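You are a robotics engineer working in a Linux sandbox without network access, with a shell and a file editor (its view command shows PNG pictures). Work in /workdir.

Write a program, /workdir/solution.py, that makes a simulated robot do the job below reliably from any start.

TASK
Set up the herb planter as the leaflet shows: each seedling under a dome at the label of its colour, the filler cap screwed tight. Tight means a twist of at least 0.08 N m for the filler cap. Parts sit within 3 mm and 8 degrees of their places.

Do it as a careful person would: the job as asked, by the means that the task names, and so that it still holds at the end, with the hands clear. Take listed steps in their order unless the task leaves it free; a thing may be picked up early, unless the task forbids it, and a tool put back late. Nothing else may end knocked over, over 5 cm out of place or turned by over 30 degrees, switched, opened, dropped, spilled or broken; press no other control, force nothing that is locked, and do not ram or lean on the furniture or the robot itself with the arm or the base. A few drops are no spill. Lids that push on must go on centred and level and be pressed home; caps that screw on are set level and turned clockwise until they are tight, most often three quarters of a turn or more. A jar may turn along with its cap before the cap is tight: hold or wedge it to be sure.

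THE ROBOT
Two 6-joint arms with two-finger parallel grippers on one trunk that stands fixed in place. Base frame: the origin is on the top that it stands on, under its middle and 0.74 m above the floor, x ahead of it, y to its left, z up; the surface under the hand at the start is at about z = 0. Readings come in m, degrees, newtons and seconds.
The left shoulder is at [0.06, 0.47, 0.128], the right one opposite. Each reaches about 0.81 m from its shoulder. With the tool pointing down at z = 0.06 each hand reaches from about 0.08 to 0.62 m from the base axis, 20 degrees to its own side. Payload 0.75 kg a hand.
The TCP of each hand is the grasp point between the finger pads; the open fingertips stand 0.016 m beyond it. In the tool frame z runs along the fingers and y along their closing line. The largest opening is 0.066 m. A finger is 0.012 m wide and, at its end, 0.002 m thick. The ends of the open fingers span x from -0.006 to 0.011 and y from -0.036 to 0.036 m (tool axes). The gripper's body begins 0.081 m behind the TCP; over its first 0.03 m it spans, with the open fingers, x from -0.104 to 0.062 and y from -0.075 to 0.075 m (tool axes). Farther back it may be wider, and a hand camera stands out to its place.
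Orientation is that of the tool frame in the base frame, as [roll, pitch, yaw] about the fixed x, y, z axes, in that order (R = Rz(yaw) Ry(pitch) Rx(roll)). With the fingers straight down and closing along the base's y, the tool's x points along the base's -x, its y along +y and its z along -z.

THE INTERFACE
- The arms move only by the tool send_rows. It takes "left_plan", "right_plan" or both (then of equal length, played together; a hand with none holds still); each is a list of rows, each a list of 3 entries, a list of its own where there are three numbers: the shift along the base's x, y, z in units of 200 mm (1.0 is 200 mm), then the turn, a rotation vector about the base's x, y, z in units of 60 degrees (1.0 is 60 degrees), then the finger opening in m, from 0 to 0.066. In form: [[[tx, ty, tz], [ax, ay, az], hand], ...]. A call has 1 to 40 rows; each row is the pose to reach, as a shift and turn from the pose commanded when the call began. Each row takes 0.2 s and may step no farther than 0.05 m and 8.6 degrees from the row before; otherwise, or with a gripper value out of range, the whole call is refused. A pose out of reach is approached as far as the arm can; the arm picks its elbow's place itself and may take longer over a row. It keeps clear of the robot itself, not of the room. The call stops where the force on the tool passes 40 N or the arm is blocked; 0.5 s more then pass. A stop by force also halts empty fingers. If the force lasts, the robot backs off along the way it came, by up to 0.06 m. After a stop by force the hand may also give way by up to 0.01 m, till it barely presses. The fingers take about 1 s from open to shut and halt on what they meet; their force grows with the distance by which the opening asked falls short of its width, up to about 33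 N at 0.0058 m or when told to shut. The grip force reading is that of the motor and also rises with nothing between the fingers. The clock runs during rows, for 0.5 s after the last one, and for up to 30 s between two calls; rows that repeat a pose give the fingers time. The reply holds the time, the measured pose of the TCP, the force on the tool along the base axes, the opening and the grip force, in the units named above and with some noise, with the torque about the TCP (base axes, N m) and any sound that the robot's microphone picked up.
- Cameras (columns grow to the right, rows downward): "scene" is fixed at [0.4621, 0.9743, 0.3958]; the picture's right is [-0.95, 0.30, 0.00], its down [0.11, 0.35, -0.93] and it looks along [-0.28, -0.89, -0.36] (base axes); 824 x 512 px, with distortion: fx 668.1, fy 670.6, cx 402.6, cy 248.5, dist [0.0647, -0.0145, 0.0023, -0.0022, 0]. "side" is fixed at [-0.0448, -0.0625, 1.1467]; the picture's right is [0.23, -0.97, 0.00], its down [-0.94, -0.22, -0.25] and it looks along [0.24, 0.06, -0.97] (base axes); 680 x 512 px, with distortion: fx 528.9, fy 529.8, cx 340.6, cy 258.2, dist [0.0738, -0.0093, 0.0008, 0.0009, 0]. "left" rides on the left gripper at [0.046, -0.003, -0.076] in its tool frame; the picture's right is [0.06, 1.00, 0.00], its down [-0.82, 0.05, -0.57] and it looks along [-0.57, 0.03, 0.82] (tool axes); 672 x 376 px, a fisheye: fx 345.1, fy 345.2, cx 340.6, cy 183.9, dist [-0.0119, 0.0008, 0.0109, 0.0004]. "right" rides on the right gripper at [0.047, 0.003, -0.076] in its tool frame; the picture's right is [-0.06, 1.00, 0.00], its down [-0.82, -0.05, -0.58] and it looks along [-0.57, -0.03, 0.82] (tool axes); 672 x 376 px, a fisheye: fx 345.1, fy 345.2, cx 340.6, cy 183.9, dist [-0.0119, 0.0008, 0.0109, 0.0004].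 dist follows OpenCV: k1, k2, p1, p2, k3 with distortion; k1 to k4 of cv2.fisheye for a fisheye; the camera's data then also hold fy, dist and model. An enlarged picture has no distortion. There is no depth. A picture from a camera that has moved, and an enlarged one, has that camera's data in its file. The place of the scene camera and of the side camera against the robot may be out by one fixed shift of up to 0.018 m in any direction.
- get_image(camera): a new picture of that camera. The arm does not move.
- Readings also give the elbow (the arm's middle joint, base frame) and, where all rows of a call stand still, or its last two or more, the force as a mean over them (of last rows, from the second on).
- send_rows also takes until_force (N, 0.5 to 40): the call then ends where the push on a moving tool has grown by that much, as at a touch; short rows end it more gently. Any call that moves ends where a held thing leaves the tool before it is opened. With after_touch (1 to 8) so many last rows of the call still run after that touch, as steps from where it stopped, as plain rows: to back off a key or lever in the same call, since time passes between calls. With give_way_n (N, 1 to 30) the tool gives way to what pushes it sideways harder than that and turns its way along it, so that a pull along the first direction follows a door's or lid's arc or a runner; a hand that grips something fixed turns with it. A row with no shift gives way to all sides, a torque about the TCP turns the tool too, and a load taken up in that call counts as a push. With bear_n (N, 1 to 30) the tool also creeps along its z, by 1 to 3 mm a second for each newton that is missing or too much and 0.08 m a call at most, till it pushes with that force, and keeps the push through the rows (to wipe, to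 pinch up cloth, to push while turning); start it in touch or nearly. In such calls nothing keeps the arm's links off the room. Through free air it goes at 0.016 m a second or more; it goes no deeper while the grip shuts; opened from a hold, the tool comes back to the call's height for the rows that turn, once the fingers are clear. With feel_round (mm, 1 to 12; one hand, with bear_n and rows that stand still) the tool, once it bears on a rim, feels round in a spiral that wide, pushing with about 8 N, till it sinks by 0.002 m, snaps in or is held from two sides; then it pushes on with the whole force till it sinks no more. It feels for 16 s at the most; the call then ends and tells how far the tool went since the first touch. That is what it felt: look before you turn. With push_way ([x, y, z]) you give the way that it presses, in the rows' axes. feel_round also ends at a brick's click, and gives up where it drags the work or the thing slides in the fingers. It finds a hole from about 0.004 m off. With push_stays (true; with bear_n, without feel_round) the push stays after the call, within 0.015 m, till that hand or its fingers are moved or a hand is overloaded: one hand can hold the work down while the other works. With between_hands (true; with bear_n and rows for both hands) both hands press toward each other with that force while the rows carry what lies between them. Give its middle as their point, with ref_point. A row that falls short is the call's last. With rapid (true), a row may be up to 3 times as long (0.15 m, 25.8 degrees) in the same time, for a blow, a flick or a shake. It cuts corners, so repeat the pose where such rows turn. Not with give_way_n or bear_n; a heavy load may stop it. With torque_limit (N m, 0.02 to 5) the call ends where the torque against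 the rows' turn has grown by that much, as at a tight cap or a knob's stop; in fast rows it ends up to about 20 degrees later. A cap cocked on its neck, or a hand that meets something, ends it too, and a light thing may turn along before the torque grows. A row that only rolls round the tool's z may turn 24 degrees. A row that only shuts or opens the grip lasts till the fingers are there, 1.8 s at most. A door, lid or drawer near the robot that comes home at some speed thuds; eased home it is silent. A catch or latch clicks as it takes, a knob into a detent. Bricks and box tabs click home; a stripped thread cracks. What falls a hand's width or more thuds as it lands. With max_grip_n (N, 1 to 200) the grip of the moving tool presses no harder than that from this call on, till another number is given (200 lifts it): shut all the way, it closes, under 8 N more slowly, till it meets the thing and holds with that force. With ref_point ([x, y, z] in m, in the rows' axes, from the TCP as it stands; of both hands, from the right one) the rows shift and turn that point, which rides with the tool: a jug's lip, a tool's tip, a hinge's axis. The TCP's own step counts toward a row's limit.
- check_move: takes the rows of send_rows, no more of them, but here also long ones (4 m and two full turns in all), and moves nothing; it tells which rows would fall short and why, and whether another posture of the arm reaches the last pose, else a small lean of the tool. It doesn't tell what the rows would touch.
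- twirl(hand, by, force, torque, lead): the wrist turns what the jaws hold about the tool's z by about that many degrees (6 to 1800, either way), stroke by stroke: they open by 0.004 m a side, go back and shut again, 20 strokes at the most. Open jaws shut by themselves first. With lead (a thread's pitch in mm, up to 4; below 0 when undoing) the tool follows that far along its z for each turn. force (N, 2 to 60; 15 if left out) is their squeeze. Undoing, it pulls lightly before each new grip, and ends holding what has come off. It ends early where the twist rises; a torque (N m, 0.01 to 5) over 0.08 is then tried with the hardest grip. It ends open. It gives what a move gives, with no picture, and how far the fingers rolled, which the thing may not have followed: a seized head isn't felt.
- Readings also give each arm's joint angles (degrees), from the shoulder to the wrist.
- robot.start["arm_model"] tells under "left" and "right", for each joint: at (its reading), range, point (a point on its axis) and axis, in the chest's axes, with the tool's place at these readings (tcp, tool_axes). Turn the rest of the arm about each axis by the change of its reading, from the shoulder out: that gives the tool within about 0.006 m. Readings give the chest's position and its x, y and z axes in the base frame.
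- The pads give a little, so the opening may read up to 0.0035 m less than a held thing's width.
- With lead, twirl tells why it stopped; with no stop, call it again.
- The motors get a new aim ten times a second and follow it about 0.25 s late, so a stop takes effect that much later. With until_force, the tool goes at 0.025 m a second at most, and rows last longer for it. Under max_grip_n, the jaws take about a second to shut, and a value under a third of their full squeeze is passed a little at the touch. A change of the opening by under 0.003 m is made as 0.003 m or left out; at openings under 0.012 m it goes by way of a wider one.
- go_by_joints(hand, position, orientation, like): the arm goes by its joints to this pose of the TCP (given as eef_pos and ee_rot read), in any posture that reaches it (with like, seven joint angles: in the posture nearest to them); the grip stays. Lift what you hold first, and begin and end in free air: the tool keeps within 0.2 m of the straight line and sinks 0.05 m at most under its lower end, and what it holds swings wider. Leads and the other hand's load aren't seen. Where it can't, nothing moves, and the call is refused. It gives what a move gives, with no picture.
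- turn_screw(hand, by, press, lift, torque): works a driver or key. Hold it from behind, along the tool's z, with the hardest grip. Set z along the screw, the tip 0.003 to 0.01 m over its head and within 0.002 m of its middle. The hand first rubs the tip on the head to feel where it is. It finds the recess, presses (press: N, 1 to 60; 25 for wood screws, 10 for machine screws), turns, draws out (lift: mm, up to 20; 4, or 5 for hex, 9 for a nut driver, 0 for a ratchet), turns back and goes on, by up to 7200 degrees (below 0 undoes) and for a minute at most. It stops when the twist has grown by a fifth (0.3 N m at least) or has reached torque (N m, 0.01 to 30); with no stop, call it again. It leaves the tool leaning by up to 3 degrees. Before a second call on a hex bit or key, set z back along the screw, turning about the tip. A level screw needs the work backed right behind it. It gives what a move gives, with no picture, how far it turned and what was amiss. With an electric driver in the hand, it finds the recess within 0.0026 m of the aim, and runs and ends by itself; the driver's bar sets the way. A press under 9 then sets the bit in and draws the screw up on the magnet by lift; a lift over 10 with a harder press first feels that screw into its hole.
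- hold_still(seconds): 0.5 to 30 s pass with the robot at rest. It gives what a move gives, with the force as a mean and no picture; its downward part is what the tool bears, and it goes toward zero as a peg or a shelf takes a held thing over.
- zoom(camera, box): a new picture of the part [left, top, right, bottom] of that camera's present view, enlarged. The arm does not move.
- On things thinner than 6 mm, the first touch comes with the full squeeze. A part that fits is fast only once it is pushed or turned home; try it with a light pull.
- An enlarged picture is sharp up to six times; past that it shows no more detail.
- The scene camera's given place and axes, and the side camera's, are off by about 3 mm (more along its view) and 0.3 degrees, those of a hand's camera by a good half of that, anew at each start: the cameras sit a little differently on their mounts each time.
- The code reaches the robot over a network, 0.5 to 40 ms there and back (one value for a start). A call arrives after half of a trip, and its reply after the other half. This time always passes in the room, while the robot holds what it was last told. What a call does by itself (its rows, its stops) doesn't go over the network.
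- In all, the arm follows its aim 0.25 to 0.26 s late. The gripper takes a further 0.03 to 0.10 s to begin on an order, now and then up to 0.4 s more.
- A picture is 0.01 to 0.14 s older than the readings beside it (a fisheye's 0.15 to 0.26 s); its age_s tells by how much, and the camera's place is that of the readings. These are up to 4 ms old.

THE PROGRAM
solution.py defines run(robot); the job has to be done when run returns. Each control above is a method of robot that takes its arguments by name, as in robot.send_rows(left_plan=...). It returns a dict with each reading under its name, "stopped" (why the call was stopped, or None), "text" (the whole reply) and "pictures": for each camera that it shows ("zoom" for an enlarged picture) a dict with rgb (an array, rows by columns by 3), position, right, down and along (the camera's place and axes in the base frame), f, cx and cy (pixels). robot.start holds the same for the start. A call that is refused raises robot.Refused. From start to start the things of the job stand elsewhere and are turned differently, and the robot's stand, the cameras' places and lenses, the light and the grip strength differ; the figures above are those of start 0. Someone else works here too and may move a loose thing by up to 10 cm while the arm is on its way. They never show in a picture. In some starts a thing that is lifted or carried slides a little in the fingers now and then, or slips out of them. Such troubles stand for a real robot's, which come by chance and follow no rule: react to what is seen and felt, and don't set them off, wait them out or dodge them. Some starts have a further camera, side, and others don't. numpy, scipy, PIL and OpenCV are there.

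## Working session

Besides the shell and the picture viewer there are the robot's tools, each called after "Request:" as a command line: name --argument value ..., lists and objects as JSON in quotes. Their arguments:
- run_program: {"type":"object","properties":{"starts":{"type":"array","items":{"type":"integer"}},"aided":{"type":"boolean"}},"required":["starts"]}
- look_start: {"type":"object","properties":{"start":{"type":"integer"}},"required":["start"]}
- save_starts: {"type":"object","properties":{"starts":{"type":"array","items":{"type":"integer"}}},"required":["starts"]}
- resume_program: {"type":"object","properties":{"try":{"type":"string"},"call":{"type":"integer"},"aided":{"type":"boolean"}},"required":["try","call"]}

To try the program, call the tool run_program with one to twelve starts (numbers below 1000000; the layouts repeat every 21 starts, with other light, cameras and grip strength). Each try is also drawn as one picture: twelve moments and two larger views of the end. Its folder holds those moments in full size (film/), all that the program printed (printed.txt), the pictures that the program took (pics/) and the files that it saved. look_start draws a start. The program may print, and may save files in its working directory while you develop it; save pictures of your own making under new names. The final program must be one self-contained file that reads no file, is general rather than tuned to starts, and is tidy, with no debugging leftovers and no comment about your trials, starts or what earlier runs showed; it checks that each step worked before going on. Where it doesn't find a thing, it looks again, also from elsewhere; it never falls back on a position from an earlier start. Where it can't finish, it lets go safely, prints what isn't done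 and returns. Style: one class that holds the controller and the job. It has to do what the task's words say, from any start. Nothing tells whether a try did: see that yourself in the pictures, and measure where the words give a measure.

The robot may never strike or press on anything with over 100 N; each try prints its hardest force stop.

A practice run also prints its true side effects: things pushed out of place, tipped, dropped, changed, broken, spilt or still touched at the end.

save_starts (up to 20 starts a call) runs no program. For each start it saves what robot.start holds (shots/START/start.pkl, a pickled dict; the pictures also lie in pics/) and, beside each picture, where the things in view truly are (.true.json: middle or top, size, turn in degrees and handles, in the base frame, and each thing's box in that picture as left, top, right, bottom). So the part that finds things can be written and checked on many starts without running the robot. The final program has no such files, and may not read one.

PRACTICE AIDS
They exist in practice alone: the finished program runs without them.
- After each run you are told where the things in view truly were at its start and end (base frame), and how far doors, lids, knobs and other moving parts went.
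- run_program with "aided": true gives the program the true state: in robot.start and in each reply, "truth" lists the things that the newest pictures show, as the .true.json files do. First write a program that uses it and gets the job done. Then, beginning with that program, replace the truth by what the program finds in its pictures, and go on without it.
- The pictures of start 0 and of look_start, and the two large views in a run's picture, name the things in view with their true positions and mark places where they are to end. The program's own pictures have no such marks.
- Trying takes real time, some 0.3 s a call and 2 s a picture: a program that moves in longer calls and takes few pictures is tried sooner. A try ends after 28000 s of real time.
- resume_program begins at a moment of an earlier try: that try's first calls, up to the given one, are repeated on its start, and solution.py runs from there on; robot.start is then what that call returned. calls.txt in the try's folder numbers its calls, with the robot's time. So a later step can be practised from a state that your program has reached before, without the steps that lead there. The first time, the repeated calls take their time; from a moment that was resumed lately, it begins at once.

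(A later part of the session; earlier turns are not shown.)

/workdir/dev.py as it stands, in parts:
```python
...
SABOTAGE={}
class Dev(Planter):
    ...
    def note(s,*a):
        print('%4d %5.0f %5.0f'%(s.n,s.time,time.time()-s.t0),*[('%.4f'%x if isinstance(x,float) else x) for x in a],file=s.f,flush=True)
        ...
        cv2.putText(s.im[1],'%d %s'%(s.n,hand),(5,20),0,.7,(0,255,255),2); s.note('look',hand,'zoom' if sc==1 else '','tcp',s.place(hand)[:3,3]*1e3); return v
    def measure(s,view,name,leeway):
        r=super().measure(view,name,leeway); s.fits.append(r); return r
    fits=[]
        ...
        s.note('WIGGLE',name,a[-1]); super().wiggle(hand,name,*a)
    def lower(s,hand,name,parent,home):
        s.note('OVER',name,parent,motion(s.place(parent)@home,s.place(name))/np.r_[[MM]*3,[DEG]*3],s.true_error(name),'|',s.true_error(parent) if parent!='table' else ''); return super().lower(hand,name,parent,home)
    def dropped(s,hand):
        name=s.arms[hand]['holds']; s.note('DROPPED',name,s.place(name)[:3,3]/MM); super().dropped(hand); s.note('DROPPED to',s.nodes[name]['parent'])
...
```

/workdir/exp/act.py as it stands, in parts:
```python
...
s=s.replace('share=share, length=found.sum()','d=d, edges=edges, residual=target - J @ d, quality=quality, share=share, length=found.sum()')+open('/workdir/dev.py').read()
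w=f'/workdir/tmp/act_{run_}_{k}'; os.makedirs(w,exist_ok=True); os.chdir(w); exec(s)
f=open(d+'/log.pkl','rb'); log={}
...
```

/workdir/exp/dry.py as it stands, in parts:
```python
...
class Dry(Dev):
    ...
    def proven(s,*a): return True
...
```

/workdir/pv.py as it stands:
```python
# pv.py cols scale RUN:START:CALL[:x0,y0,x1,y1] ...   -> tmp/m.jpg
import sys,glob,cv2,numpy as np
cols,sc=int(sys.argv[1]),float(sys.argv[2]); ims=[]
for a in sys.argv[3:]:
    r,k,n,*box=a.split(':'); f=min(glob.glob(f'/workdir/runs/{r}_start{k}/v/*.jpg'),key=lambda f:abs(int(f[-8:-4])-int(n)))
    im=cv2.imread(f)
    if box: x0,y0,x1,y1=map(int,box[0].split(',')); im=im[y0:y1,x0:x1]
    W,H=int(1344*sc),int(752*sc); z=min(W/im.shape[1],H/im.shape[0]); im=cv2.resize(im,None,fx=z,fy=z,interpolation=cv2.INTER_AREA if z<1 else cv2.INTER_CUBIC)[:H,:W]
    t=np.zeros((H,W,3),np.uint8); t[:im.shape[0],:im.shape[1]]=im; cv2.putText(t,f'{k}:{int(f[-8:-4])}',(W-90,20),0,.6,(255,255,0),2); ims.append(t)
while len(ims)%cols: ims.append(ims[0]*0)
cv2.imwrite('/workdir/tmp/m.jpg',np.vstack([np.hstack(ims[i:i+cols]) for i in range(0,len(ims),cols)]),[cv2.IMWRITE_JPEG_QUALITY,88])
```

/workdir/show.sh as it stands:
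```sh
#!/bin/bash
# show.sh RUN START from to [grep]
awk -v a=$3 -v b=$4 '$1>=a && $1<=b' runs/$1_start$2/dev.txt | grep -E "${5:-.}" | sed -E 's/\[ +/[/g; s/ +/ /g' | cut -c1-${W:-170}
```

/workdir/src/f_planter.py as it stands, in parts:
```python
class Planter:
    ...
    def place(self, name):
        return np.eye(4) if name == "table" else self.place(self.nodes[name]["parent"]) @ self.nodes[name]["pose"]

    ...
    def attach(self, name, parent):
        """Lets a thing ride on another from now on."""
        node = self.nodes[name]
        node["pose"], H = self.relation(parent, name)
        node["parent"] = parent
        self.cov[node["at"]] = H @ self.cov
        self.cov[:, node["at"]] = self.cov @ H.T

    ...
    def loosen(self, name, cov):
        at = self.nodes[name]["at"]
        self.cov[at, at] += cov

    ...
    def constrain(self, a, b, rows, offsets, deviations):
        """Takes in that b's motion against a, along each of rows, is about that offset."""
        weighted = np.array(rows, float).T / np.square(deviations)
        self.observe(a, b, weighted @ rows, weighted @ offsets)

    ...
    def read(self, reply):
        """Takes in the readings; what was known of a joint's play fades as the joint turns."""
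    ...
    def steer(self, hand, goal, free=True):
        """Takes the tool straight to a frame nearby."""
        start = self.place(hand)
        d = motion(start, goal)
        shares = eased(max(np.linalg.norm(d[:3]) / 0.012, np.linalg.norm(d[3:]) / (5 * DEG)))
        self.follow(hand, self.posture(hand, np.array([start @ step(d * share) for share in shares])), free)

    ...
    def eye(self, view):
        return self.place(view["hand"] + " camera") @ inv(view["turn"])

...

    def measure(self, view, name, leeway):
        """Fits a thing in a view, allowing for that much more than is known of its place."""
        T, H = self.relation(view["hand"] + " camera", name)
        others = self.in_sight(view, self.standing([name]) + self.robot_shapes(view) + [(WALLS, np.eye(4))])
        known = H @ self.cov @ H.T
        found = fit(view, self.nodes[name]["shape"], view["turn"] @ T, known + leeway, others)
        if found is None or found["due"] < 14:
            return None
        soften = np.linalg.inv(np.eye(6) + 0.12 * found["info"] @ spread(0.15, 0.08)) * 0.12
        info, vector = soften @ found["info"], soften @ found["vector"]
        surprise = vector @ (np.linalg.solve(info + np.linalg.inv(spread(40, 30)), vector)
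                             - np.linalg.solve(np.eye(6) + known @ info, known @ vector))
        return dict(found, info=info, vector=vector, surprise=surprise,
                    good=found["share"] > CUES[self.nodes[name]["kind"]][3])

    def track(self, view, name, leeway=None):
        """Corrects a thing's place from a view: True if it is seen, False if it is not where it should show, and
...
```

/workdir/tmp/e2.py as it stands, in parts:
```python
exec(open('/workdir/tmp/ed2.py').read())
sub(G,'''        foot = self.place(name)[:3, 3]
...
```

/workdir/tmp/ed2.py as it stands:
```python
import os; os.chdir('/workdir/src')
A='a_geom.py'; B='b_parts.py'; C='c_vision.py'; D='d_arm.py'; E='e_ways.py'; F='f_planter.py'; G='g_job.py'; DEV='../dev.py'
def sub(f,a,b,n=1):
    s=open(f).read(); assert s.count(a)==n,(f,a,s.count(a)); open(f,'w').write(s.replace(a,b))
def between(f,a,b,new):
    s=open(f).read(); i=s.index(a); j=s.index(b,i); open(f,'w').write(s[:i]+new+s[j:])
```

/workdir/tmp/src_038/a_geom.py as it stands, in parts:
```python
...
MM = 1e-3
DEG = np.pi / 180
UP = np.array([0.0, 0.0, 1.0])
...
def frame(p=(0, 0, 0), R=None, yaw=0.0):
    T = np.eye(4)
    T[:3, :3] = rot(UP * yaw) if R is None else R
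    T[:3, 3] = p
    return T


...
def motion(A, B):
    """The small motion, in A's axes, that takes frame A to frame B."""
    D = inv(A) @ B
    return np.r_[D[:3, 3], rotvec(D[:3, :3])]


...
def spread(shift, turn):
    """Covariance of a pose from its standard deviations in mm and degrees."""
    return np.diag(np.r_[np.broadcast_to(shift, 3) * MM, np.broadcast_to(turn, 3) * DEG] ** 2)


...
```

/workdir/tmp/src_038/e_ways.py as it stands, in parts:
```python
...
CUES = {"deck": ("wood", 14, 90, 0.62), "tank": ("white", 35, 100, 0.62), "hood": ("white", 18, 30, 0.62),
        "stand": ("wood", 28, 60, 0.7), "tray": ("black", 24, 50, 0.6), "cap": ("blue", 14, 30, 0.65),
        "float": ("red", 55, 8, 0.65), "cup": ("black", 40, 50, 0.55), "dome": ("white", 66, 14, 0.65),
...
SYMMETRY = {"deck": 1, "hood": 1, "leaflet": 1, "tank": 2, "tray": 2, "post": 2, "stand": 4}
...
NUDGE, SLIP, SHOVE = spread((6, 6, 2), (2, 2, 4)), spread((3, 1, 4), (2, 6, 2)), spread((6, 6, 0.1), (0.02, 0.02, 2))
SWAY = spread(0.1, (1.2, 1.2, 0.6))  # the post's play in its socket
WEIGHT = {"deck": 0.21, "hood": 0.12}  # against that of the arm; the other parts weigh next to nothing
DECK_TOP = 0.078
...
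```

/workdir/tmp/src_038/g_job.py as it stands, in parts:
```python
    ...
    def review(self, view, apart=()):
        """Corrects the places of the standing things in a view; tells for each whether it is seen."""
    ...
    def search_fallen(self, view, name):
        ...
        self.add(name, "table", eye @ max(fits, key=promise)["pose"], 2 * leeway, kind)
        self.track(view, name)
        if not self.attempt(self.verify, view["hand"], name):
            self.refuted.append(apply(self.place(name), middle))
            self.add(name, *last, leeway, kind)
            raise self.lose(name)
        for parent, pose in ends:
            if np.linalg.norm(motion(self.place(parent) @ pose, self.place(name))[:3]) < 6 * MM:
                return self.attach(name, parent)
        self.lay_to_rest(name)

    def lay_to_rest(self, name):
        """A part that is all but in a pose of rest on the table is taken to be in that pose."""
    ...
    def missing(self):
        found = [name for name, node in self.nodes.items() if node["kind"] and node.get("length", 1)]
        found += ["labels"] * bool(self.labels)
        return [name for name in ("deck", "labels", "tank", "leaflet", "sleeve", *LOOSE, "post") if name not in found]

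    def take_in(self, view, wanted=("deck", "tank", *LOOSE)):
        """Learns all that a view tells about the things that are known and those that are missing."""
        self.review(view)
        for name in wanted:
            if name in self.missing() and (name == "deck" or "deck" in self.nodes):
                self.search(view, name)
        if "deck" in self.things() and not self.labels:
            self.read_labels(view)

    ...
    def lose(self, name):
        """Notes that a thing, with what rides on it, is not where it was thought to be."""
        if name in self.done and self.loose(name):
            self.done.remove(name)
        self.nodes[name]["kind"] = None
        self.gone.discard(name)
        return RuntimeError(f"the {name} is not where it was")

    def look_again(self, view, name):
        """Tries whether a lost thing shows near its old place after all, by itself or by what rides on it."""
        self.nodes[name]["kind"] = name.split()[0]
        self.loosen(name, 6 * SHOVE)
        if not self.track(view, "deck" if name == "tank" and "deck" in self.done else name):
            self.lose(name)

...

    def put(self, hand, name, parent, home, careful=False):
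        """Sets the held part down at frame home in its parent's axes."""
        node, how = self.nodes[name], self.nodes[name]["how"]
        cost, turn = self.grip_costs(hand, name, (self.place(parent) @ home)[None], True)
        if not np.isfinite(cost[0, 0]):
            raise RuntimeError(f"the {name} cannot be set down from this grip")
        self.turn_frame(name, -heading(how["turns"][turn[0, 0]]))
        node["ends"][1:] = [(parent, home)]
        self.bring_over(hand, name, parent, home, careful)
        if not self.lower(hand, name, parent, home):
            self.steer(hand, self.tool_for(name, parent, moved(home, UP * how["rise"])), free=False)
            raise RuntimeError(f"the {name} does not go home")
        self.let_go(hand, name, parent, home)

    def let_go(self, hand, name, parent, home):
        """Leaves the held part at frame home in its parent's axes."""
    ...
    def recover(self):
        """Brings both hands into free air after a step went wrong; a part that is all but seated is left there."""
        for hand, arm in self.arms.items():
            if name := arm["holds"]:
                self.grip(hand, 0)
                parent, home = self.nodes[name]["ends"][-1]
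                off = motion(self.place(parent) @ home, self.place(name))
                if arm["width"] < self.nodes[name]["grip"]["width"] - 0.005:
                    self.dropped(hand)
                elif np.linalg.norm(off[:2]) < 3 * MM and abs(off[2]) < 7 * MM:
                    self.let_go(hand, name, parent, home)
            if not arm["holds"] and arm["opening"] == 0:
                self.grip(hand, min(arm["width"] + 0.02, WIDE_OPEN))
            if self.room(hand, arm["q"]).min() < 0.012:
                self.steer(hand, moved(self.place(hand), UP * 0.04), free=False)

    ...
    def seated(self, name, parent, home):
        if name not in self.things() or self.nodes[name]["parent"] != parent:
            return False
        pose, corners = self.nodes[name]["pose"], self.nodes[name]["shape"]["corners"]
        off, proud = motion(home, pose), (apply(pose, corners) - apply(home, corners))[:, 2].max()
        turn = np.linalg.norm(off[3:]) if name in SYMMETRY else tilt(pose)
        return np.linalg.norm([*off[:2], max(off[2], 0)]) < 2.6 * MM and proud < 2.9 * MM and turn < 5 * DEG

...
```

```bash
cd /workdir && python3 - <<'E'
exec(open('/workdir/tmp/ed2.py').read())
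sub(G,'''        if not self.lower(hand, name, parent, home):
            self.steer(''','''        if not (self.lower(hand, name, parent, home) or name == "post" and self.lodged(name)):
            self.steer(''')
sub(G,'''    def put(self, hand, name, parent, home, careful=False):''','''    def lodged(self, name):
        """Whether a held part is all but seated. The post slides home from half way; pulled back from there, it may
        bind and bring the deck along."""
        parent, home = self.nodes[name]["ends"][-1]
        off = motion(self.place(parent) @ home, self.place(name))
        return np.linalg.norm(off[:2]) < 3 * MM and abs(off[2]) < (16 if name == "post" else 7) * MM

    def put(self, hand, name, parent, home, careful=False):''')
sub(G,'''                parent, home = self.nodes[name]["ends"][-1]
                off = motion(self.place(parent) @ home, self.place(name))
                if arm["width"] < self.nodes[name]["grip"]["width"] - 0.005:
                    self.dropped(hand)
                elif np.linalg.norm(off[:2]) < 3 * MM and abs(off[2]) < 7 * MM:
                    self.let_go(hand, name, parent, home)''','''                if arm["width"] < self.nodes[name]["grip"]["width"] - 0.005:
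                    self.dropped(hand)
                elif self.lodged(name):
                    self.let_go(hand, name, *self.nodes[name]["ends"][-1])''')
sub(G,'''            self.attach(name, parent)
            self.loosen(name, spread((1, 1, 2), (2, 2, 1 if node["kind"] in SYMMETRY else 0.01)))
            play = [0.8 * MM, 0.8 * MM, 2 * MM] + [1 * DEG] * 3
            self.constrain(parent, name, np.eye(6), motion(node["pose"], home), play)''','''            self.attach(name, parent)
            off, play = motion(node["pose"], home), [0.8 * MM, 0.8 * MM, 2 * MM] + [1 * DEG] * 3
            self.loosen(name, spread((1, 1, max(2, -off[2] / MM)), (2, 2, 1 if node["kind"] in SYMMETRY else 0.01)))
            self.constrain(parent, name, np.eye(6), off, play)''')
E
grep -n "def motion" -A6 src/a_geom.py; grep -n "def spread" -A5 src/a_geom.py; for k in 149 154 156 159; do grep " post \[" runs/039_start$k/dev.txt | cut -c1-100; done
```

```text
56:def motion(A, B):
57-    """The small motion, in A's axes, that takes frame A to frame B."""
58-    D = inv(A) @ B
59-    return np.r_[D[:3, 3], rotvec(D[:3, :3])]
60-
61-
62-def adjoint(T):
89:def spread(shift, turn):
90-    """Covariance of a pose from its standard deviations in mm and degrees."""
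91-    return np.diag(np.r_[np.broadcast_to(shift, 3) * MM, np.broadcast_to(turn, 3) * DEG] ** 2)
92-
93-
94-def centred(cov, point, axes):
  91   297   271 post [np.float64(0.873245062310975), np.float64(0.46434715020851075)]
 441  1134  1116 DONE post [-0.46  0.00  0.12] [-0.29  0.12  0.06] None
 463  1195  1171 OVER hood post [-0.23  0.50 29.01  0.15  0.27 -0.04]  | 
  54   187   171 post [np.float64(0.4306553882921293), np.float64(0.8442996744297186)]
 441  1119  1122 DONE post [ 0.38 -0.01 -0.03] [-0.07 -0.15  0.12] None
 487  1250  1235 OVER hood post [ 0.33  0.41 30.52  0.21  0.23 -0.13]  | 
  53   181   174 post [np.float64(0.6381305164429053), np.float64(0.9658348746161751)]
 520  1402  1552 DONE post [-0.37  0.16  0.12] [-0.53  0.02 -0.19] None
 587  1614  1716 OVER hood post [ 0.39  0.20 28.94 -0.05 -0.02  0.06]  | 
  53   184   181 post [np.float64(0.8340009884709824), np.float64(0.3839691112446847)]
 573  1468  1425 DONE post [-0.12 -0.27  0.09] [ 0.00 -0.04  0.03] None
 626  1622  1544 OVER hood post [-0.52  0.38 29.87 -0.05 -0.04  0.16]  | 
```

```bash
cd /workdir && python3 - <<'E'
s=open('exp/act.py').read()
s=s.replace("w=f'/workdir/tmp/act_","s=s.replace('        if np.max(shares) > max','        self.note(\"shares\", np.array(shares))\\n        if np.max(shares) > max')\nw=f'/workdir/tmp/act_")
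open('exp/act.py','w').write(s)
E
for k in 154 155 156 157 159 161 162 163; do l=$(grep -m1 " post \[np" runs/039_start$k/dev.txt); n=$(echo $l | cut -d' ' -f1); echo "$k $((n+1))"; echo "old $k $(echo $l | grep -oE '[01]\.[0-9]{2}' | tr '\n' ' ')" >&2; done | OMP_NUM_THREADS=1 timeout 570 xargs -P2 -L1 sh -c 'echo new $0 $(python3 exp/act.py 039 $0 0 $1 "shares|  post " | grep -v "^calls\|^ends" | cut -c1-60)'
```

```text
new 155 53 shares [0.37 0.82] 53 post True sh 0.82 len 158 shown 0.86 chi 1.3 d [0.41 -0.5
new 154 54 shares [0.59 0.86] 54 post True sh 0.85 len 162 shown 0.86 chi 1.3 d [0.53 0.55
new 156 53 shares [0.58 0.96] 53 post True sh 0.96 len 262 shown 0.85 chi 1.5 d [0.61 -0.2
new 157 54 shares [0.96 0.55] 54 post True sh 0.96 len 149 shown 0.84 chi 1.8 d [0.66 0.24
new 159 53 shares [0.84 0.41] 53 post True sh 0.84 len 160 shown 0.86 chi 1.9 d [0.83 -0.1
new 161 70 shares [0.97 0.46] 70 post True sh 0.97 len 213 shown 0.83 chi 2.5 d [0.70 0.37
new 162 the tank is not where it was 67 shares [0.90 0.38] 67 post True sh 0.90 len 169 shown 0.86 chi 1.9 d [0.69 0.05
new 163 55 shares [0.83 0.53] 55 post True sh 0.83 len 134 shown 0.84 chi 2.1 d [0.32 0.94
old 154 0.43 0.84 
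old 155 0.44 0.81 
old 156 0.63 0.96 
old 157 0.96 0.62 
old 159 0.83 0.38 
old 161 0.96 0.57 
old 162 0.89 0.36 
old 163 0.84 0.54 
```

```bash
cd /workdir && for k in 154 157 158 159 161 162; do echo "== $k"; grep -E "TROUBLE" runs/039_start$k/dev.txt | while read n rest; do awk -v a=$((n-1)) -v b=$((n+0)) '$1>=a && $1<=b' runs/039_start$k/dev.txt | grep -E "look|TROUBLE|False|REPLY|lower|steer|travel" | tail -4 | sed -E 's/\[ +/[/g; s/ +/ /g' | cut -c1-130; awk -v a=$n '$1>=a' runs/039_start$k/dev.txt | grep -m2 -E "FOUND|DONE|DROPPED|PLAN" | sed -E 's/\[ +/[/g; s/ +/ /g' | cut -c1-110; done; done
```

```text
== 154
 208 562 573 steer left free miss [-0.42 1.09 0.32] rot [-0.05 0.17 0.15] z 67.3
 209 562 574 look left tcp [294.63 138.70 66.99]
 209 562 575 cup 2 False sh 0.01 len 2 shown 1.00 chi 2.2 d [-0.64 0.48 0.14] [-0.01 -0.10 -0.00] 
 209 562 575 TROUBLE the cup 2 is not where it was
 212 569 580 FOUND cup 2 [241.12 172.97 -0.00] 
 212 569 581 PLAN cup 2 left lean 22 w 51 z 46 cost 1.1 None
== 157
 110 328 332 travel right miss [0.17 0.03 0.11 -0.05 -0.03 -0.04] q [12.76 6.34 117.45 2.23 60.90 -2.92]
 111 328 334 look right tcp [367.33 -399.20 55.08]
 111 328 334 cap False sh 0.00 len 0 shown 1.00 chi 0.0 d [0.00 -0.00 0.00] [0.00 -0.00 -0.00] 
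 111 328 334 TROUBLE the cap is not where it was
 113 333 338 PLAN cap right lean 7 w 33 z 8 cost 0.9 None
 189 529 533 DONE cap [0.01 0.21 -3.89] [-0.48 0.04 -0.00] None
== 158
 92 286 278 travel right miss [0.03 0.00 0.40 -0.08 -0.13 -0.18] q [41.01 47.50 47.07 15.66 70.27 133.79]
 93 286 280 look right tcp [488.31 -24.37 81.00]
 93 286 280 deck False sh 0.02 len 11 shown 0.40 chi 20.5 d [-1.33 0.91 2.40] [0.40 -0.55 0.46] 
 93 286 280 TROUBLE the deck is not where it was
 97 305 293 PLAN deck left lean 30 w 26 z 23 cost 2.1 None
 126 378 366 DONE deck [0.18 -0.18 0.07] [-0.05 0.10 -0.05] None
== 159
 162 437 429 travel right miss [-0.15 0.25 -0.13 0.07 0.08 -0.03] q [63.19 -6.71 115.76 0.04 72.25 -155.73]
 163 437 430 look right tcp [195.58 -195.02 135.75]
 163 437 431 cap False sh 0.65 len 44 shown 1.00 chi 1.2 d [0.20 -0.27 0.15] [0.56 0.63 0.01] 
 163 437 431 TROUBLE the cap is not where it was
 242 645 638 FOUND fallen cap [195.45 -194.91 79.54] 
 267 717 714 DONE cap [0.02 0.13 -4.41] [0.15 -1.10 0.04] None
 170 453 448 look right tcp [271.28 -234.31 246.86]
 171 453 450 look right zoom tcp [271.20 -234.43 246.80]
 171 453 450 cap False sh 0.56 len 73 shown 1.00 chi 0.0 d [0.15 0.40 -0.02] [-0.43 1.36 -0.00] 
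 171 453 450 TROUBLE the cap is not where it was
 242 645 638 FOUND fallen cap [195.45 -194.91 79.54] 
 267 717 714 DONE cap [0.02 0.13 -4.41] [0.15 -1.10 0.04] None
 178 473 468 look right tcp [278.73 -214.22 257.91]
 179 473 470 look right zoom tcp [278.93 -214.42 257.92]
 179 473 470 cap False sh 0.58 len 75 shown 1.00 chi 0.9 d [0.12 0.12 1.81] [0.10 2.00 -0.00] 
 179 473 470 TROUBLE the cap is not where it was
 242 645 638 FOUND fallen cap [195.45 -194.91 79.54] 
 267 717 714 DONE cap [0.02 0.13 -4.41] [0.15 -1.10 0.04] None
 186 490 486 look right tcp [279.47 -192.05 250.10]
 187 490 488 look right zoom tcp [279.65 -192.17 249.84]
 187 490 489 cap False sh 0.61 len 80 shown 1.00 chi 0.2 d [-0.20 0.26 -0.10] [-0.40 1.86 0.00] 
 187 490 489 TROUBLE the cap is not where it was
 242 645 638 FOUND fallen cap [195.45 -194.91 79.54] 
 267 717 714 DONE cap [0.02 0.13 -4.41] [0.15 -1.10 0.04] None
 194 506 505 look right tcp [243.55 -266.24 249.60]
 195 506 507 look right zoom tcp [243.03 -266.26 249.47]
 195 506 507 cap False sh 0.48 len 63 shown 1.00 chi 8.9 d [0.96 2.04 -2.43] [-4.52 3.94 -0.01] 
 195 506 507 TROUBLE the cap is not where it was
 242 645 638 FOUND fallen cap [195.45 -194.91 79.54] 
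 267 717 714 DONE cap [0.02 0.13 -4.41] [0.15 -1.10 0.04] None
 205 529 532 look right tcp [280.83 -190.45 247.20]
 206 529 534 look right zoom tcp [280.80 -190.59 247.41]
 206 529 535 cap False sh 0.64 len 85 shown 1.00 chi 9.1 d [-0.55 -0.26 0.84] [-0.05 0.36 -0.01] 
 206 529 535 TROUBLE the cap is not where it was
 242 645 638 FOUND fallen cap [195.45 -194.91 79.54] 
 267 717 714 DONE cap [0.02 0.13 -4.41] [0.15 -1.10 0.04] None
 216 555 562 look right tcp [114.00 -176.49 248.37]
 217 555 564 look right zoom tcp [114.04 -176.33 248.28]
 217 555 565 cap False sh 0.65 len 86 shown 1.00 chi 4.3 d [-0.04 -0.29 -0.07] [-0.80 -2.28 0.00] 
 217 555 565 TROUBLE the cap is not where it was
 242 645 638 FOUND fallen cap [195.45 -194.91 79.54] 
 267 717 714 DONE cap [0.02 0.13 -4.41] [0.15 -1.10 0.04] None
 227 590 591 look right tcp [156.80 -271.22 257.48]
 228 590 593 look right zoom tcp [156.71 -271.09 257.62]
 228 590 593 cap False sh 0.40 len 54 shown 1.00 chi 29.9 d [0.21 -9.58 1.22] [-26.53 -12.17 -0.50] 
 228 590 593 TROUBLE the cap is not where it was
 242 645 638 FOUND fallen cap [195.45 -194.91 79.54] 
 267 717 714 DONE cap [0.02 0.13 -4.41] [0.15 -1.10 0.04] None
 276 743 733 steer left free miss [0.17 -1.33 -0.25] rot [-0.00 -0.23 -0.00] z 107.3
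 277 746 736 REPLY stopped in row 9 (left hand): the held thing left the tool; the commanded pose is now the measured one ['heard:
 277 746 736 TROUBLE the left arm was stopped: stopped in row 9 (left hand): the held thing left the tool; the commanded pose is n
 278 749 737 DROPPED cup 1 [53.64 168.71 181.57]
 278 749 737 DROPPED to table
 288 781 771 cup 2 False sh 0.98 len 94 shown 0.96 chi 23.6 d [1.33 0.93 -0.97] [-0.07 0.20 -0.05] 
 289 781 773 look left zoom tcp [219.49 241.50 228.93]
 289 781 773 cup 1 False sh 0.24 len 51 shown 0.96 chi 1.4 d [-2.32 0.90 -3.05] [2.53 3.29 0.00] 
 289 781 773 TROUBLE the cup 1 is not where it was
 309 843 857 FOUND fallen cup 1 [195.22 165.44 48.35] 
 309 843 860 PLAN cup 1 left lean 60 w 44 z 26 cost 9.9 ([0.26, 0.33], 72)
 296 804 808 cup 2 False sh 0.97 len 83 shown 0.88 chi 26.5 d [1.45 0.70 -0.86] [-0.11 0.36 -0.04] 
 297 804 810 look left zoom tcp [200.70 242.56 238.64]
 297 804 810 cup 1 False sh 0.07 len 18 shown 0.86 chi 4.1 d [1.00 -5.24 -4.47] [-2.03 1.49 -0.00] 
 297 804 810 TROUBLE the cup 1 is not where it was
 309 843 857 FOUND fallen cup 1 [195.22 165.44 48.35] 
 309 843 860 PLAN cup 1 left lean 60 w 44 z 26 cost 9.9 ([0.26, 0.33], 72)
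== 161
 122 359 387 travel right miss [-0.07 -0.02 0.12 -0.04 0.32 -0.16] q [26.08 15.52 105.50 10.29 73.03 26.21]
 123 359 390 look right tcp [356.13 -283.00 53.43]
 123 359 390 cap False sh 0.00 len 0 shown 1.00 chi 0.0 d [-0.00 -0.00 0.00] [-0.00 0.00 0.00] 
 123 359 390 TROUBLE the cap is not where it was
 126 368 398 PLAN cap right lean 15 w 33 z 8 cost 0.9 None
 206 576 617 DONE cap [-0.01 0.20 -3.90] [0.09 0.22 -0.00] None
 235 644 682 REPLY stopped in row 10 (left hand): the held thing left the tool; the commanded pose is now the measured one ['stopp
 235 644 682 TROUBLE the left arm was stopped: stopped in row 10 (left hand): the held thing left the tool; the commanded pose is 
 236 646 684 DROPPED cup 2 [129.19 195.92 49.63]
 236 646 684 DROPPED to table
== 162
 45 153 155 travel left miss [0.13 0.01 0.03 -0.01 0.17 -0.15] q [-68.07 1.74 85.64 -3.62 94.72 -71.08]
 46 153 158 look left tcp [179.62 130.15 243.76]
 46 153 158 tank False sh 0.11 len 95 shown 0.68 chi 0.4 d [-0.23 0.17 -0.05] [-0.01 -0.02 0.05] 
 46 153 158 TROUBLE the tank is not where it was
 67 209 211 PLAN float right lean 38 w 8 z 74 cost 2.2 None
 99 284 287 DONE float [0.34 -0.41 0.00] [0.07 -0.52 0.22] None
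 49 162 164 travel left miss [-0.12 0.14 -0.19 0.17 0.15 -0.23] q [-67.97 3.77 83.17 -3.65 91.41 -115.91]
 50 162 167 look left tcp [189.56 108.50 243.88]
 50 162 168 TROUBLE the tank is not where it was
 67 209 211 PLAN float right lean 38 w 8 z 74 cost 2.2 None
 99 284 287 DONE float [0.34 -0.41 0.00] [0.07 -0.52 0.22] None
 53 172 174 travel left miss [0.09 -0.00 -0.32 -0.26 -0.11 0.02] q [-66.24 4.55 82.36 -0.70 89.29 -159.07]
 54 172 177 look left tcp [214.48 106.23 242.33]
 54 172 177 tank False sh 0.31 len 56 shown 0.33 chi 2.4 d [-1.66 -0.51 0.19] [-0.03 0.01 0.01] 
 54 172 177 TROUBLE the tank is not where it was
 67 209 211 PLAN float right lean 38 w 8 z 74 cost 2.2 None
 99 284 287 DONE float [0.34 -0.41 0.00] [0.07 -0.52 0.22] None
 56 181 182 travel left miss [-0.12 -0.02 0.21 -0.01 -0.36 0.08] q [-62.43 5.83 73.13 0.08 96.67 9.45]
 57 181 184 look left tcp [242.08 115.60 281.75]
 57 181 185 TROUBLE the tank is not where it was
 67 209 211 PLAN float right lean 38 w 8 z 74 cost 2.2 None
 99 284 287 DONE float [0.34 -0.41 0.00] [0.07 -0.52 0.22] None
 232 612 610 steer left free miss [-0.35 -0.48 -0.29] rot [-0.11 -0.34 0.18] z 108.4
 233 615 612 REPLY stopped in row 6 (left hand): the held thing left the tool; the commanded pose is now the measured one ['stoppe
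 233 615 612 TROUBLE the left arm was stopped: stopped in row 6 (left hand): the held thing left the tool; the commanded pose is n
 234 618 612 DROPPED cup 1 [376.42 534.97 104.22]
 234 618 612 DROPPED to table
```

```bash
cd /workdir && ./show.sh 039 159 100 245 "cap" | grep -v TROUBLE | cut -c1-110 | head -30; python3 pv.py 4 0.3 039:159:163:450,100,900,400 039:159:171 039:159:179 039:159:187 039:159:195 039:159:206 039:159:217 039:159:242
```

```text
 109 296 299 STATE before cap 109
 109 296 300 PLAN cap right lean 0 w 33 z 8 cost 0.3 None
 113 315 313 cap True sh 0.95 len 65 shown 1.00 chi 1.5 d [0.79 -0.07 0.28] [-0.05 -0.26 -0.00] 
 116 318 317 cap True sh 0.94 len 75 shown 1.00 chi 2.4 d [0.29 -0.32 0.25] [-0.03 -0.12 -0.00] 
 123 336 334 cap True sh 0.87 len 75 shown 0.94 chi 7.0 d [0.49 -0.04 0.33] [-3.69 -4.67 0.00] 
 125 338 338 cap True sh 0.88 len 73 shown 0.92 chi 6.4 d [-0.07 0.19 0.09] [-2.08 -2.42 -0.00] 
 125 338 338 doubt deck cap 0.30
 125 338 338 doubt deck cap 0.30
 127 342 341 OVER cap deck [0.10 -0.38 8.65 -0.15 0.05 -0.04] | 
 128 343 343 lower cap 0.0030 0.0039
 129 344 345 lower cap -0.0030 0.0007
 133 349 350 cap True sh 0.95 len 63 shown 1.00 chi 0.3 d [-0.08 0.14 0.05] [-0.27 -0.64 -0.00] 
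 136 361 359 cap True sh 0.72 len 49 shown 1.00 chi 0.7 d [0.28 -0.14 0.11] [0.09 0.43 -0.01] 
 139 365 362 cap True sh 0.69 len 55 shown 1.00 chi 0.1 d [-0.01 -0.01 -0.01] [-0.33 0.07 -0.00] 
 159 418 420 cap True sh 0.97 len 65 shown 1.00 chi 1.9 d [-0.24 -0.01 -2.77] [0.12 0.63 0.01] 
 163 437 431 cap False sh 0.65 len 44 shown 1.00 chi 1.2 d [0.20 -0.27 0.15] [0.56 0.63 0.01] 
 165 444 435 FALLEN? cap
 168 448 443 cap False sh 0.50 len 60 shown 1.00 chi 0.0 d [-0.73 -0.58 0.34] [-0.66 1.71 -0.01] 
 171 453 450 cap False sh 0.56 len 73 shown 1.00 chi 0.0 d [0.15 0.40 -0.02] [-0.43 1.36 -0.00] 
 173 460 455 FALLEN? cap
 173 460 457 cap True sh 0.95 len 15 shown 0.81 chi 0.0 d [0.59 -0.30 -0.53] [-0.98 -1.42 0.00] 
 176 466 464 cap False sh 0.63 len 83 shown 1.00 chi 3.2 d [1.18 0.28 1.63] [2.41 1.80 0.00] 
 179 473 470 cap False sh 0.58 len 75 shown 1.00 chi 0.9 d [0.12 0.12 1.81] [0.10 2.00 -0.00] 
 181 478 474 FALLEN? cap
 181 478 476 cap True sh 0.94 len 29 shown 1.00 chi 0.0 d [-0.04 -0.14 0.87] [-0.11 -2.32 -0.00] 
 184 483 482 cap False sh 0.55 len 74 shown 1.00 chi 1.4 d [0.85 0.74 -0.74] [1.90 2.73 0.01] 
 187 490 489 cap False sh 0.61 len 80 shown 1.00 chi 0.2 d [-0.20 0.26 -0.10] [-0.40 1.86 0.00] 
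 189 494 492 FALLEN? cap
 189 494 494 cap True sh 0.97 len 26 shown 1.00 chi 0.2 d [-0.17 -0.08 3.38] [7.59 -4.40 0.00] 
 192 500 500 cap False sh 0.63 len 84 shown 1.00 chi 1.5 d [-0.35 0.08 -1.76] [-6.74 2.73 -0.01] 
```

```bash
cd /workdir && python3 pv.py 3 0.4 039:159:163:450,50,900,400 039:159:171 039:159:179 039:159:187 039:159:206 039:159:217; sed -n 172,180p src/b_parts.py; ./show.sh 039 162 0 68 "tank|sleeve" | cut -c1-120
```

```text
                 [lathe(profile, spacing=1.0, skip=(4,))])


def cap_shape():
    profile = [(13.4, 12, "blue"), (13.4, 0, "blue"), (16.6, 0, "blue"), (16.6, 16, "blue", 1.6), (0, 16, "none")]
    return shape([drum([(16.8, 0), (16.8, 16)], "blue")], [], [lathe(profile, spacing=1.0, creases=(1,))])


def cup_shape():
 5 17 13 tank True sh 0.90 len 131 shown 0.69 chi 0.4 d [0.02 1.18 0.54] [0.15 0.32 0.00] 
 5 17 13 FOUND tank [269.44 7.35 0.01] 
 7 22 18 tank False sh 0.43 len 90 shown 0.64 chi 3.3 d [3.46 -2.50 -0.84] [-0.34 0.02 -0.02] 
 9 28 23 tank False sh 0.17 len 62 shown 0.55 chi 0.3 d [-0.11 -0.20 -0.47] [-0.09 0.14 0.13] 
 11 34 28 tank True sh 0.62 len 96 shown 0.54 chi 2.9 d [1.77 0.20 -0.00] [-0.01 -0.05 0.20] 
 13 41 33 tank True sh 0.98 len 26 shown 0.22 chi 0.0 d [0.09 -0.16 -0.02] [0.00 0.01 0.03] 
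 15 48 48 tank True sh 0.89 len 53 shown 0.46 chi 5.4 d [2.84 -0.44 -3.44] [0.11 -0.28 0.02] 
 26 90 92 tank False sh 0.14 len 102 shown 0.69 chi 0.2 d [-0.04 0.22 0.29] [-0.00 -0.08 0.00] 
 28 94 98 tank False sh 0.12 len 67 shown 0.63 chi 1.6 d [1.92 -0.41 0.20] [-0.26 -0.30 -0.10] 
 30 100 104 tank False sh 0.19 len 46 shown 0.49 chi 0.8 d [-0.20 0.45 0.43] [0.04 -0.11 0.18] 
 32 106 111 tank False sh 0.45 len 91 shown 0.54 chi 1.3 d [-0.68 -0.01 -0.40] [-0.20 0.00 0.18] 
 34 113 117 tank True sh 0.71 len 17 shown 0.19 chi 3.1 d [2.33 1.59 1.57] [-0.12 0.04 -0.03] 
 36 120 127 tank True sh 0.84 len 44 shown 0.41 chi 15.6 d [5.08 1.79 6.35] [-0.08 -0.13 0.17] 
 44 146 151 = tank table [264.04 6.32 0.06] yaw 93.1 
 44 146 151 MISSING ['sleeve', 'post']
 46 153 158 tank False sh 0.11 len 95 shown 0.68 chi 0.4 d [-0.23 0.17 -0.05] [-0.01 -0.02 0.05] 
 46 153 158 TROUBLE the tank is not where it was
 48 158 163 tank True sh 0.84 len 108 shown 0.71 chi 0.8 d [5.36 -0.00 -0.63] [0.04 -0.29 0.03] 
 50 162 167 tank True sh 0.74 len 80 shown 0.52 chi 1.7 d [-1.14 0.28 0.27] [0.06 -0.03 0.18] 
 50 162 168 TROUBLE the tank is not where it was
 52 167 172 tank True sh 0.69 len 88 shown 0.65 chi 1.5 d [10.89 -0.24 0.94] [-0.16 -0.03 0.14] 
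 54 172 177 tank False sh 0.31 len 56 shown 0.33 chi 2.4 d [-1.66 -0.51 0.19] [-0.03 0.01 0.01] 
 54 172 177 TROUBLE the tank is not where it was
 57 181 185 tank True sh 1.00 len 127 shown 0.71 chi 2.1 d [21.12 0.60 0.55] [0.05 0.04 -0.09] 
 57 181 185 TROUBLE the tank is not where it was
 59 185 189 tank True sh 1.00 len 133 shown 0.76 chi 0.8 d [-0.45 -0.56 -0.35] [-0.38 0.09 -0.04] 
 61 190 193 tank True sh 1.00 len 147 shown 0.74 chi 0.1 d [0.14 0.06 0.08] [-0.03 0.01 0.04] 
 64 205 202 tank True sh 1.00 len 108 shown 0.51 chi 2.7 d [-0.41 0.48 0.03] [0.02 -0.34 0.24] 
 64 205 203 sleeve [np.float32(0.24645054), np.float32(0.020575404)]
```

View /workdir/tmp/m.jpg

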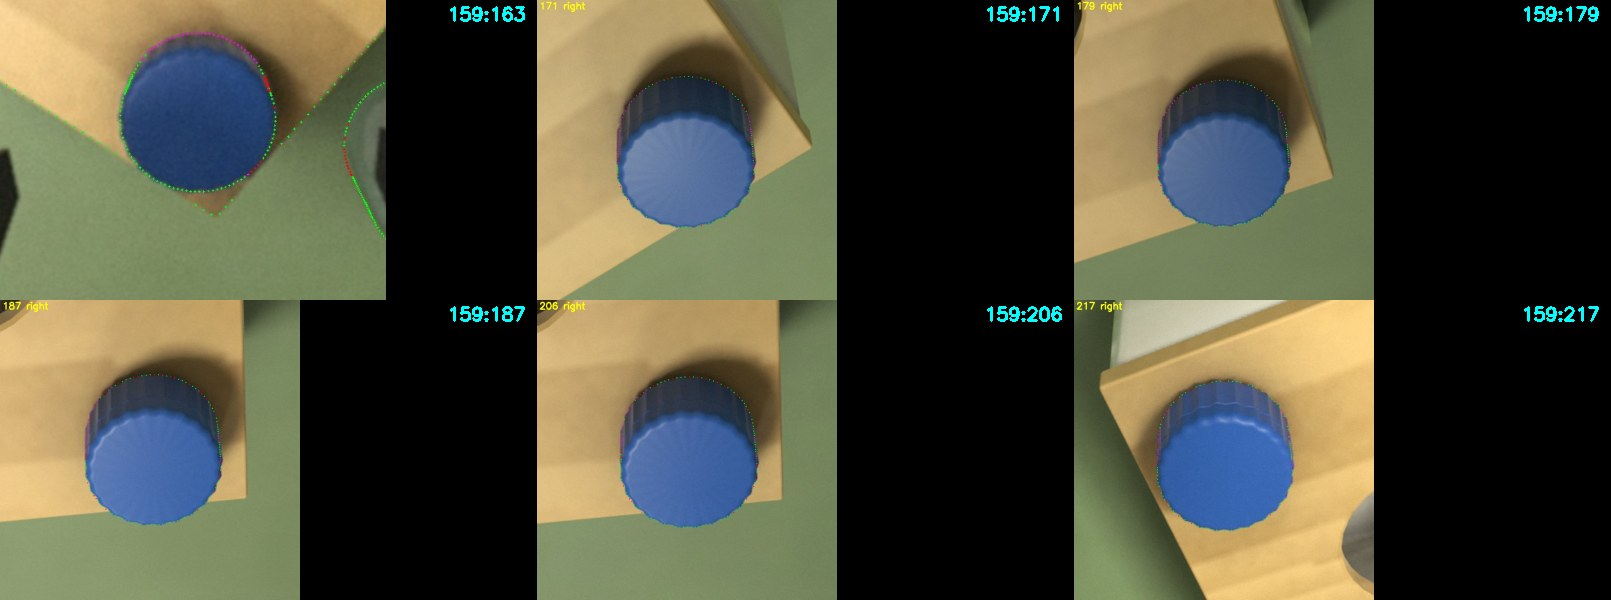

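```bash
cd /workdir && cat > exp/shares.py <<'E'
import re,glob,sys,collections,numpy as np
H=collections.defaultdict(list)
for f in sum([glob.glob(f'/workdir/runs/{r}_start*/dev.txt') for r in sys.argv[1:]],[]):
    z=0
    for l in open(f):
        if ' look ' in l: z='zoom' in l
        m=re.match(r' *\d+ +\d+ +\d+ +(\w+)( \d)? +(True|False) sh (\S+) len +(\d+) shown (\S+) chi +(\S+)',l)
        if m and float(m[6])>.7 and int(m[5])/max(float(m[4]),.01)>40: H[m[1],z].append(float(m[4]))
b=np.r_[0,.2,np.arange(.3,.81,.05),1.01]; print(' '*12,*['%4.2f'%x for x in b[:-1]])
for k in sorted(H): print(('%s %s'%(k[0],'z' if k[1] else ' ')).ljust(12),*['%4d'%x for x in np.histogram(H[k],b)[0]])
E
python3 exp/shares.py 030 034 036 037 039; python3 pv.py 2 0.55 039:162:5 039:162:7
```

```text
             0.00 0.20 0.30 0.35 0.40 0.45 0.50 0.55 0.60 0.65 0.70 0.75 0.80
cap             0    0    0    0    0    0    0    0    0    4   13   45 1019
cap z           0    0    0    0    2    1    1    5    4    3    4    4   12
cup             1    0    0    1    0    0    4    6   11   25   58  167 1708
cup z           2    2    0    0    0    0    0    0    0    0    1    0   17
deck            0    0    0    0    0    0    0    0    1    2   14   52  401
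deck z          0    0    0    0    0    0    0    0    0    0    0    0   23
dome            1    1    0    2    1    1    2    6    7   20   79  105 1592
dome z          0    1    0    0    0    0    2    1    1    0    2    1   11
float           0    0    0    0    0    0    0    0    0    0    1    0  260
float z         0    0    0    0    0    0    0    0    0    0    1    0    0
green           0    1    2    1    4    6    4   18   45   76  127   76  113
green z         0    1    0    0    0    0    0    1    0    0    0    0    1
hood            1    0    0    0    0    0    0    0    1    1    2    3  236
hood z          0    0    0    0    0    0    0    0    0    0    0    0    4
post            0    1    0    2    1    3    0    2    6    4    9   17  304
post z          0    0    0    0    0    0    0    0    3    1    2    4   56
purple          0    0    0    1    1    1    4    9   19   18   61   76  197
stand           0    2    0    0    0    0    0    0    0    0    4    6  272
tank            1    0    1    0    0    2    1    0    3    1    0    1  143
tray            0    0    2    0    0    0    0    1    0    0    1    4  351
yellow          0    0    0    1    0    2    2    7   14   62  101   92  240
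yellow z        0    0    0    0    0    0    0    0    0    0    0    0    4
```

View /workdir/tmp/m.jpg

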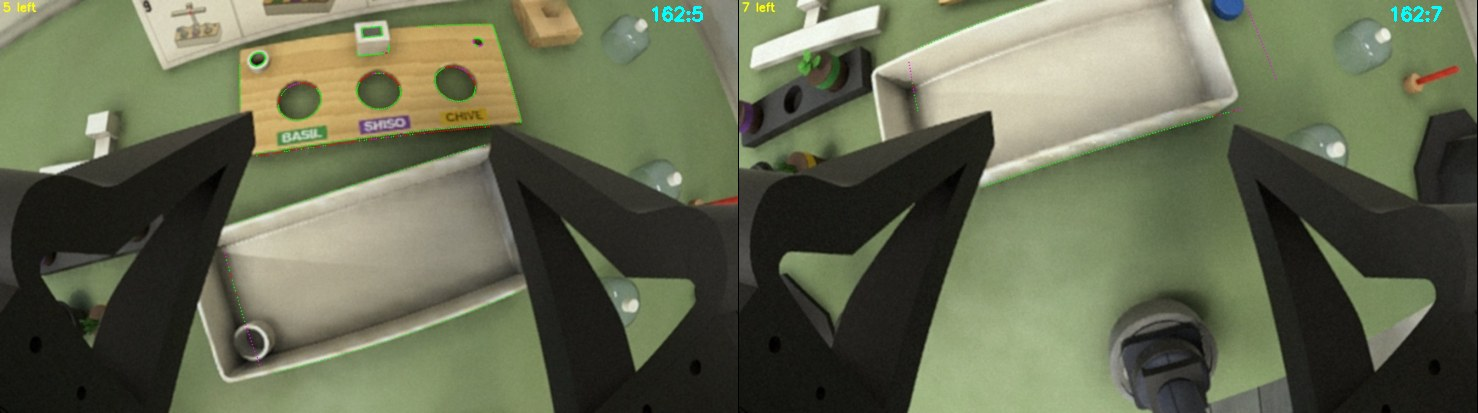

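```bash
cd /workdir && for f in runs/03[04679]_start*/dev.txt; do awk -v f=$(echo $f | cut -d/ -f2) '/MISSING/{exit} $4=="tank" && $5=="False"{printf "%s:%s(%s,%s) ", f,$1,$7,$11; n++} END{if(n)print ""}' $f; done; echo; for f in runs/03[04679]_start*/dev.txt; do awk -v f=$(echo $f | cut -d/ -f2) '/MISSING/{exit} $4=="deck" && $5=="False"{printf "%s:%s(%s,%s) ", f,$1,$7,$11; n++} END{if(n)print ""}' $f; done; grep -n "spread(0.4, 0.3)" src/*.py | cut -c1-140
```

```text
030_start113:39(0.88,0.36) 
034_start120:7(0.29,0.64) 034_start120:9(0.17,0.56) 034_start120:11(0.52,0.53) 034_start120:26(0.14,0.68) 034_start120:28(0.32,0.61) 034_start120:30(0.19,0.50) 034_start120:32(0.60,0.55) 
036_start136:9(0.83,0.61) 
037_start142:9(0.86,0.53) 
037_start149:26(0.23,0.25) 037_start149:30(0.54,0.45) 037_start149:32(0.21,0.30) 
039_start155:39(0.93,0.36) 
039_start156:10(0.95,0.66) 
039_start161:9(0.88,0.73) 
039_start162:7(0.43,0.64) 039_start162:9(0.17,0.55) 039_start162:26(0.14,0.69) 039_start162:28(0.12,0.63) 039_start162:30(0.19,0.49) 039_start162:32(0.45,0.54) 
039_start163:9(0.77,0.53) 

030_start106:6(0.62,0.24) 
030_start107:7(0.43,0.16) 
030_start110:7(0.58,0.23) 
030_start111:7(0.60,0.25) 
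030_start113:8(0.47,0.27) 030_start113:29(0.59,0.25) 
034_start121:7(0.61,0.12) 
034_start127:6(0.61,0.25) 
034_start128:7(0.61,0.14) 
036_start131:7(0.50,0.26) 
036_start134:8(0.62,0.24) 
036_start140:7(0.46,0.05) 
037_start142:7(0.47,0.13) 
037_start144:7(0.43,0.07) 
037_start146:28(0.50,0.04) 
037_start148:7(0.54,0.24) 
037_start149:7(0.58,0.14) 037_start149:28(0.60,0.23) 
037_start152:7(0.48,0.19) 
037_start153:7(0.60,0.25) 
039_start149:7(0.60,0.14) 039_start149:28(0.59,0.20) 
039_start155:8(0.46,0.26) 
039_start159:8(0.56,0.11) 
039_start161:7(0.41,0.06) 
039_start163:7(0.51,0.12) 
src/f_planter.py:413:        found = self.measure(view, name, spread(0.4, 0.3))
src/g_job.py:120:            found = self.track(view, name, self.nudge(name)) and self.measure(view, name, spread(0.4, 0.3))
src/g_job.py:152:            if not self.proven("tank", self.measure(view, "tank", spread(0.4, 0.3))):
```

```bash
cd /workdir && python3 - <<'E'
exec(open('/workdir/tmp/ed2.py').read())
sub(E,'"cap": ("blue", 14, 30, 0.65)','"cap": ("blue", 14, 30, 0.5)')
sub(F,'''    def measure(self, view, name, leeway):''','''    def measure(self, view, name, leeway=STILL):''')
sub(F,'found = self.measure(view, name, spread(0.4, 0.3))','found = self.measure(view, name)')
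sub(G,'self.measure(view, name, spread(0.4, 0.3))','self.measure(view, name)')
sub(G,'self.measure(view, "tank", spread(0.4, 0.3))','self.measure(view, "tank")')
sub(E,'''SWAY = spread(0.1, (1.2, 1.2, 0.6))  # the post's play in its socket
''','''STILL, SWAY = spread(0.4, 0.3), spread(0.1, (1.2, 1.2, 0.6))  # the same for a thing at rest; the post's play
''')
sub(G,'''        """Learns all that a view tells about the things that are known and those that are missing."""
        self.review(view)
''','''        """Learns all that a view tells about the things that are known and those that are missing. The tank's place
        holds only till a view belies it, as long as both its ends have not been made sure of."""
        if self.review(view).get("tank") is False and "sleeve" not in self.nodes:
            self.lose("tank")
''')
sub(G,'''        if not self.track(view, "deck" if name == "tank" and "deck" in self.done else name):
            self.lose(name)''','''        sign = "deck" if name == "tank" and "deck" in self.done else name
        if not (self.track(view, sign) and self.proven(sign, self.measure(view, sign))):
            self.lose(name)''')
sub(DEV,'''    def measure(s,view,name,leeway):
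        r=super().measure(view,name,leeway)''','''    def measure(s,view,name,*leeway):
        r=super().measure(view,name,*leeway)''')
sub(DEV,'''    def lower(s,hand,name,parent,home):
''','''    def lower(s,hand,name,parent,home):
        if name=='post' and 'postz' in SABOTAGE: s.nodes[name]['pose']=s.nodes[name]['pose']@frame(UP*SABOTAGE['postz'])
''')
E
for k in "039 162" "034 120" "037 149"; do python3 exp/act.py $k 0 32 "tank" | cut -c1-70; done
```

```text
ends at 33 send_rows None
calls 33 real 21
5 tank True sh 0.90 len 131 shown 0.69 chi 0.4 d [0.02 1.18 0.54] [0.1
5 FOUND tank [269.44 7.35 0.01]
7 tank False sh 0.43 len 90 shown 0.64 chi 3.3 d [3.46 -2.50 -0.84] [-
7 tank True sh 0.99 len 120 shown 0.63 chi 1.4 d [0.08 0.16 -0.40] [-0
7 FOUND tank [266.75 51.11 -0.01]
9 tank True sh 1.00 len 81 shown 0.54 chi 0.5 d [0.32 0.62 -0.54] [-0.
11 tank True sh 1.00 len 116 shown 0.52 chi 0.5 d [0.04 0.07 -0.19] [-
13 tank True sh 1.00 len 35 shown 0.26 chi 0.1 d [-0.05 -0.50 0.25] [-
15 tank True sh 1.00 len 73 shown 0.52 chi 2.0 d [-0.42 0.15 -0.99] [-
17 tank True sh 0.99 len 38 shown 0.29 chi 0.1 d [-0.12 0.34 -0.28] [0
26 tank True sh 1.00 len 130 shown 0.62 chi 0.5 d [-0.31 0.15 0.19] [-
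28 tank True sh 0.99 len 104 shown 0.56 chi 0.2 d [0.06 -0.35 0.05] [0
30 tank True sh 1.00 len 66 shown 0.51 chi 1.8 d [0.08 0.48 0.83] [0.1
32 tank True sh 1.00 len 113 shown 0.53 chi 2.2 d [-0.51 0.39 -0.31] [
ends at 33 send_rows None
calls 33 real 21
5 tank True sh 1.00 len 138 shown 0.66 chi 0.4 d [-0.13 0.44 0.22] [0.
5 FOUND tank [264.67 46.03 0.01]
7 tank True sh 0.99 len 121 shown 0.64 chi 3.2 d [6.72 -1.78 -0.16] [-
9 tank True sh 1.00 len 83 shown 0.56 chi 0.9 d [0.35 -0.61 -0.51] [-0
11 tank True sh 1.00 len 108 shown 0.49 chi 0.9 d [-0.25 -0.18 0.27] [
13 tank True sh 1.00 len 34 shown 0.26 chi 0.4 d [0.09 1.22 -0.63] [0.
15 tank True sh 1.00 len 75 shown 0.54 chi 2.0 d [-0.92 -0.44 0.16] [-
17 tank True sh 0.89 len 34 shown 0.29 chi 0.6 d [-0.61 -0.04 0.20] [0
26 tank True sh 1.00 len 130 shown 0.62 chi 0.4 d [-0.37 0.07 0.14] [-
28 tank True sh 0.98 len 107 shown 0.59 chi 0.1 d [-0.13 0.02 0.02] [0
30 tank True sh 1.00 len 66 shown 0.51 chi 1.5 d [0.16 0.13 0.00] [0.1
32 tank True sh 1.00 len 111 shown 0.54 chi 2.7 d [-0.39 0.31 -0.67] [
ends at 33 send_rows None
calls 33 real 33
28 tank True sh 1.00 len 156 shown 0.73 chi 0.5 d [0.00 -0.11 -0.70] [
28 FOUND tank [189.66 6.21 -0.02]
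30 tank True sh 1.00 len 80 shown 0.52 chi 2.3 d [0.54 -0.08 1.78] [0.
32 tank True sh 1.00 len 65 shown 0.31 chi 0.6 d [-0.55 -0.00 -0.08] [
```

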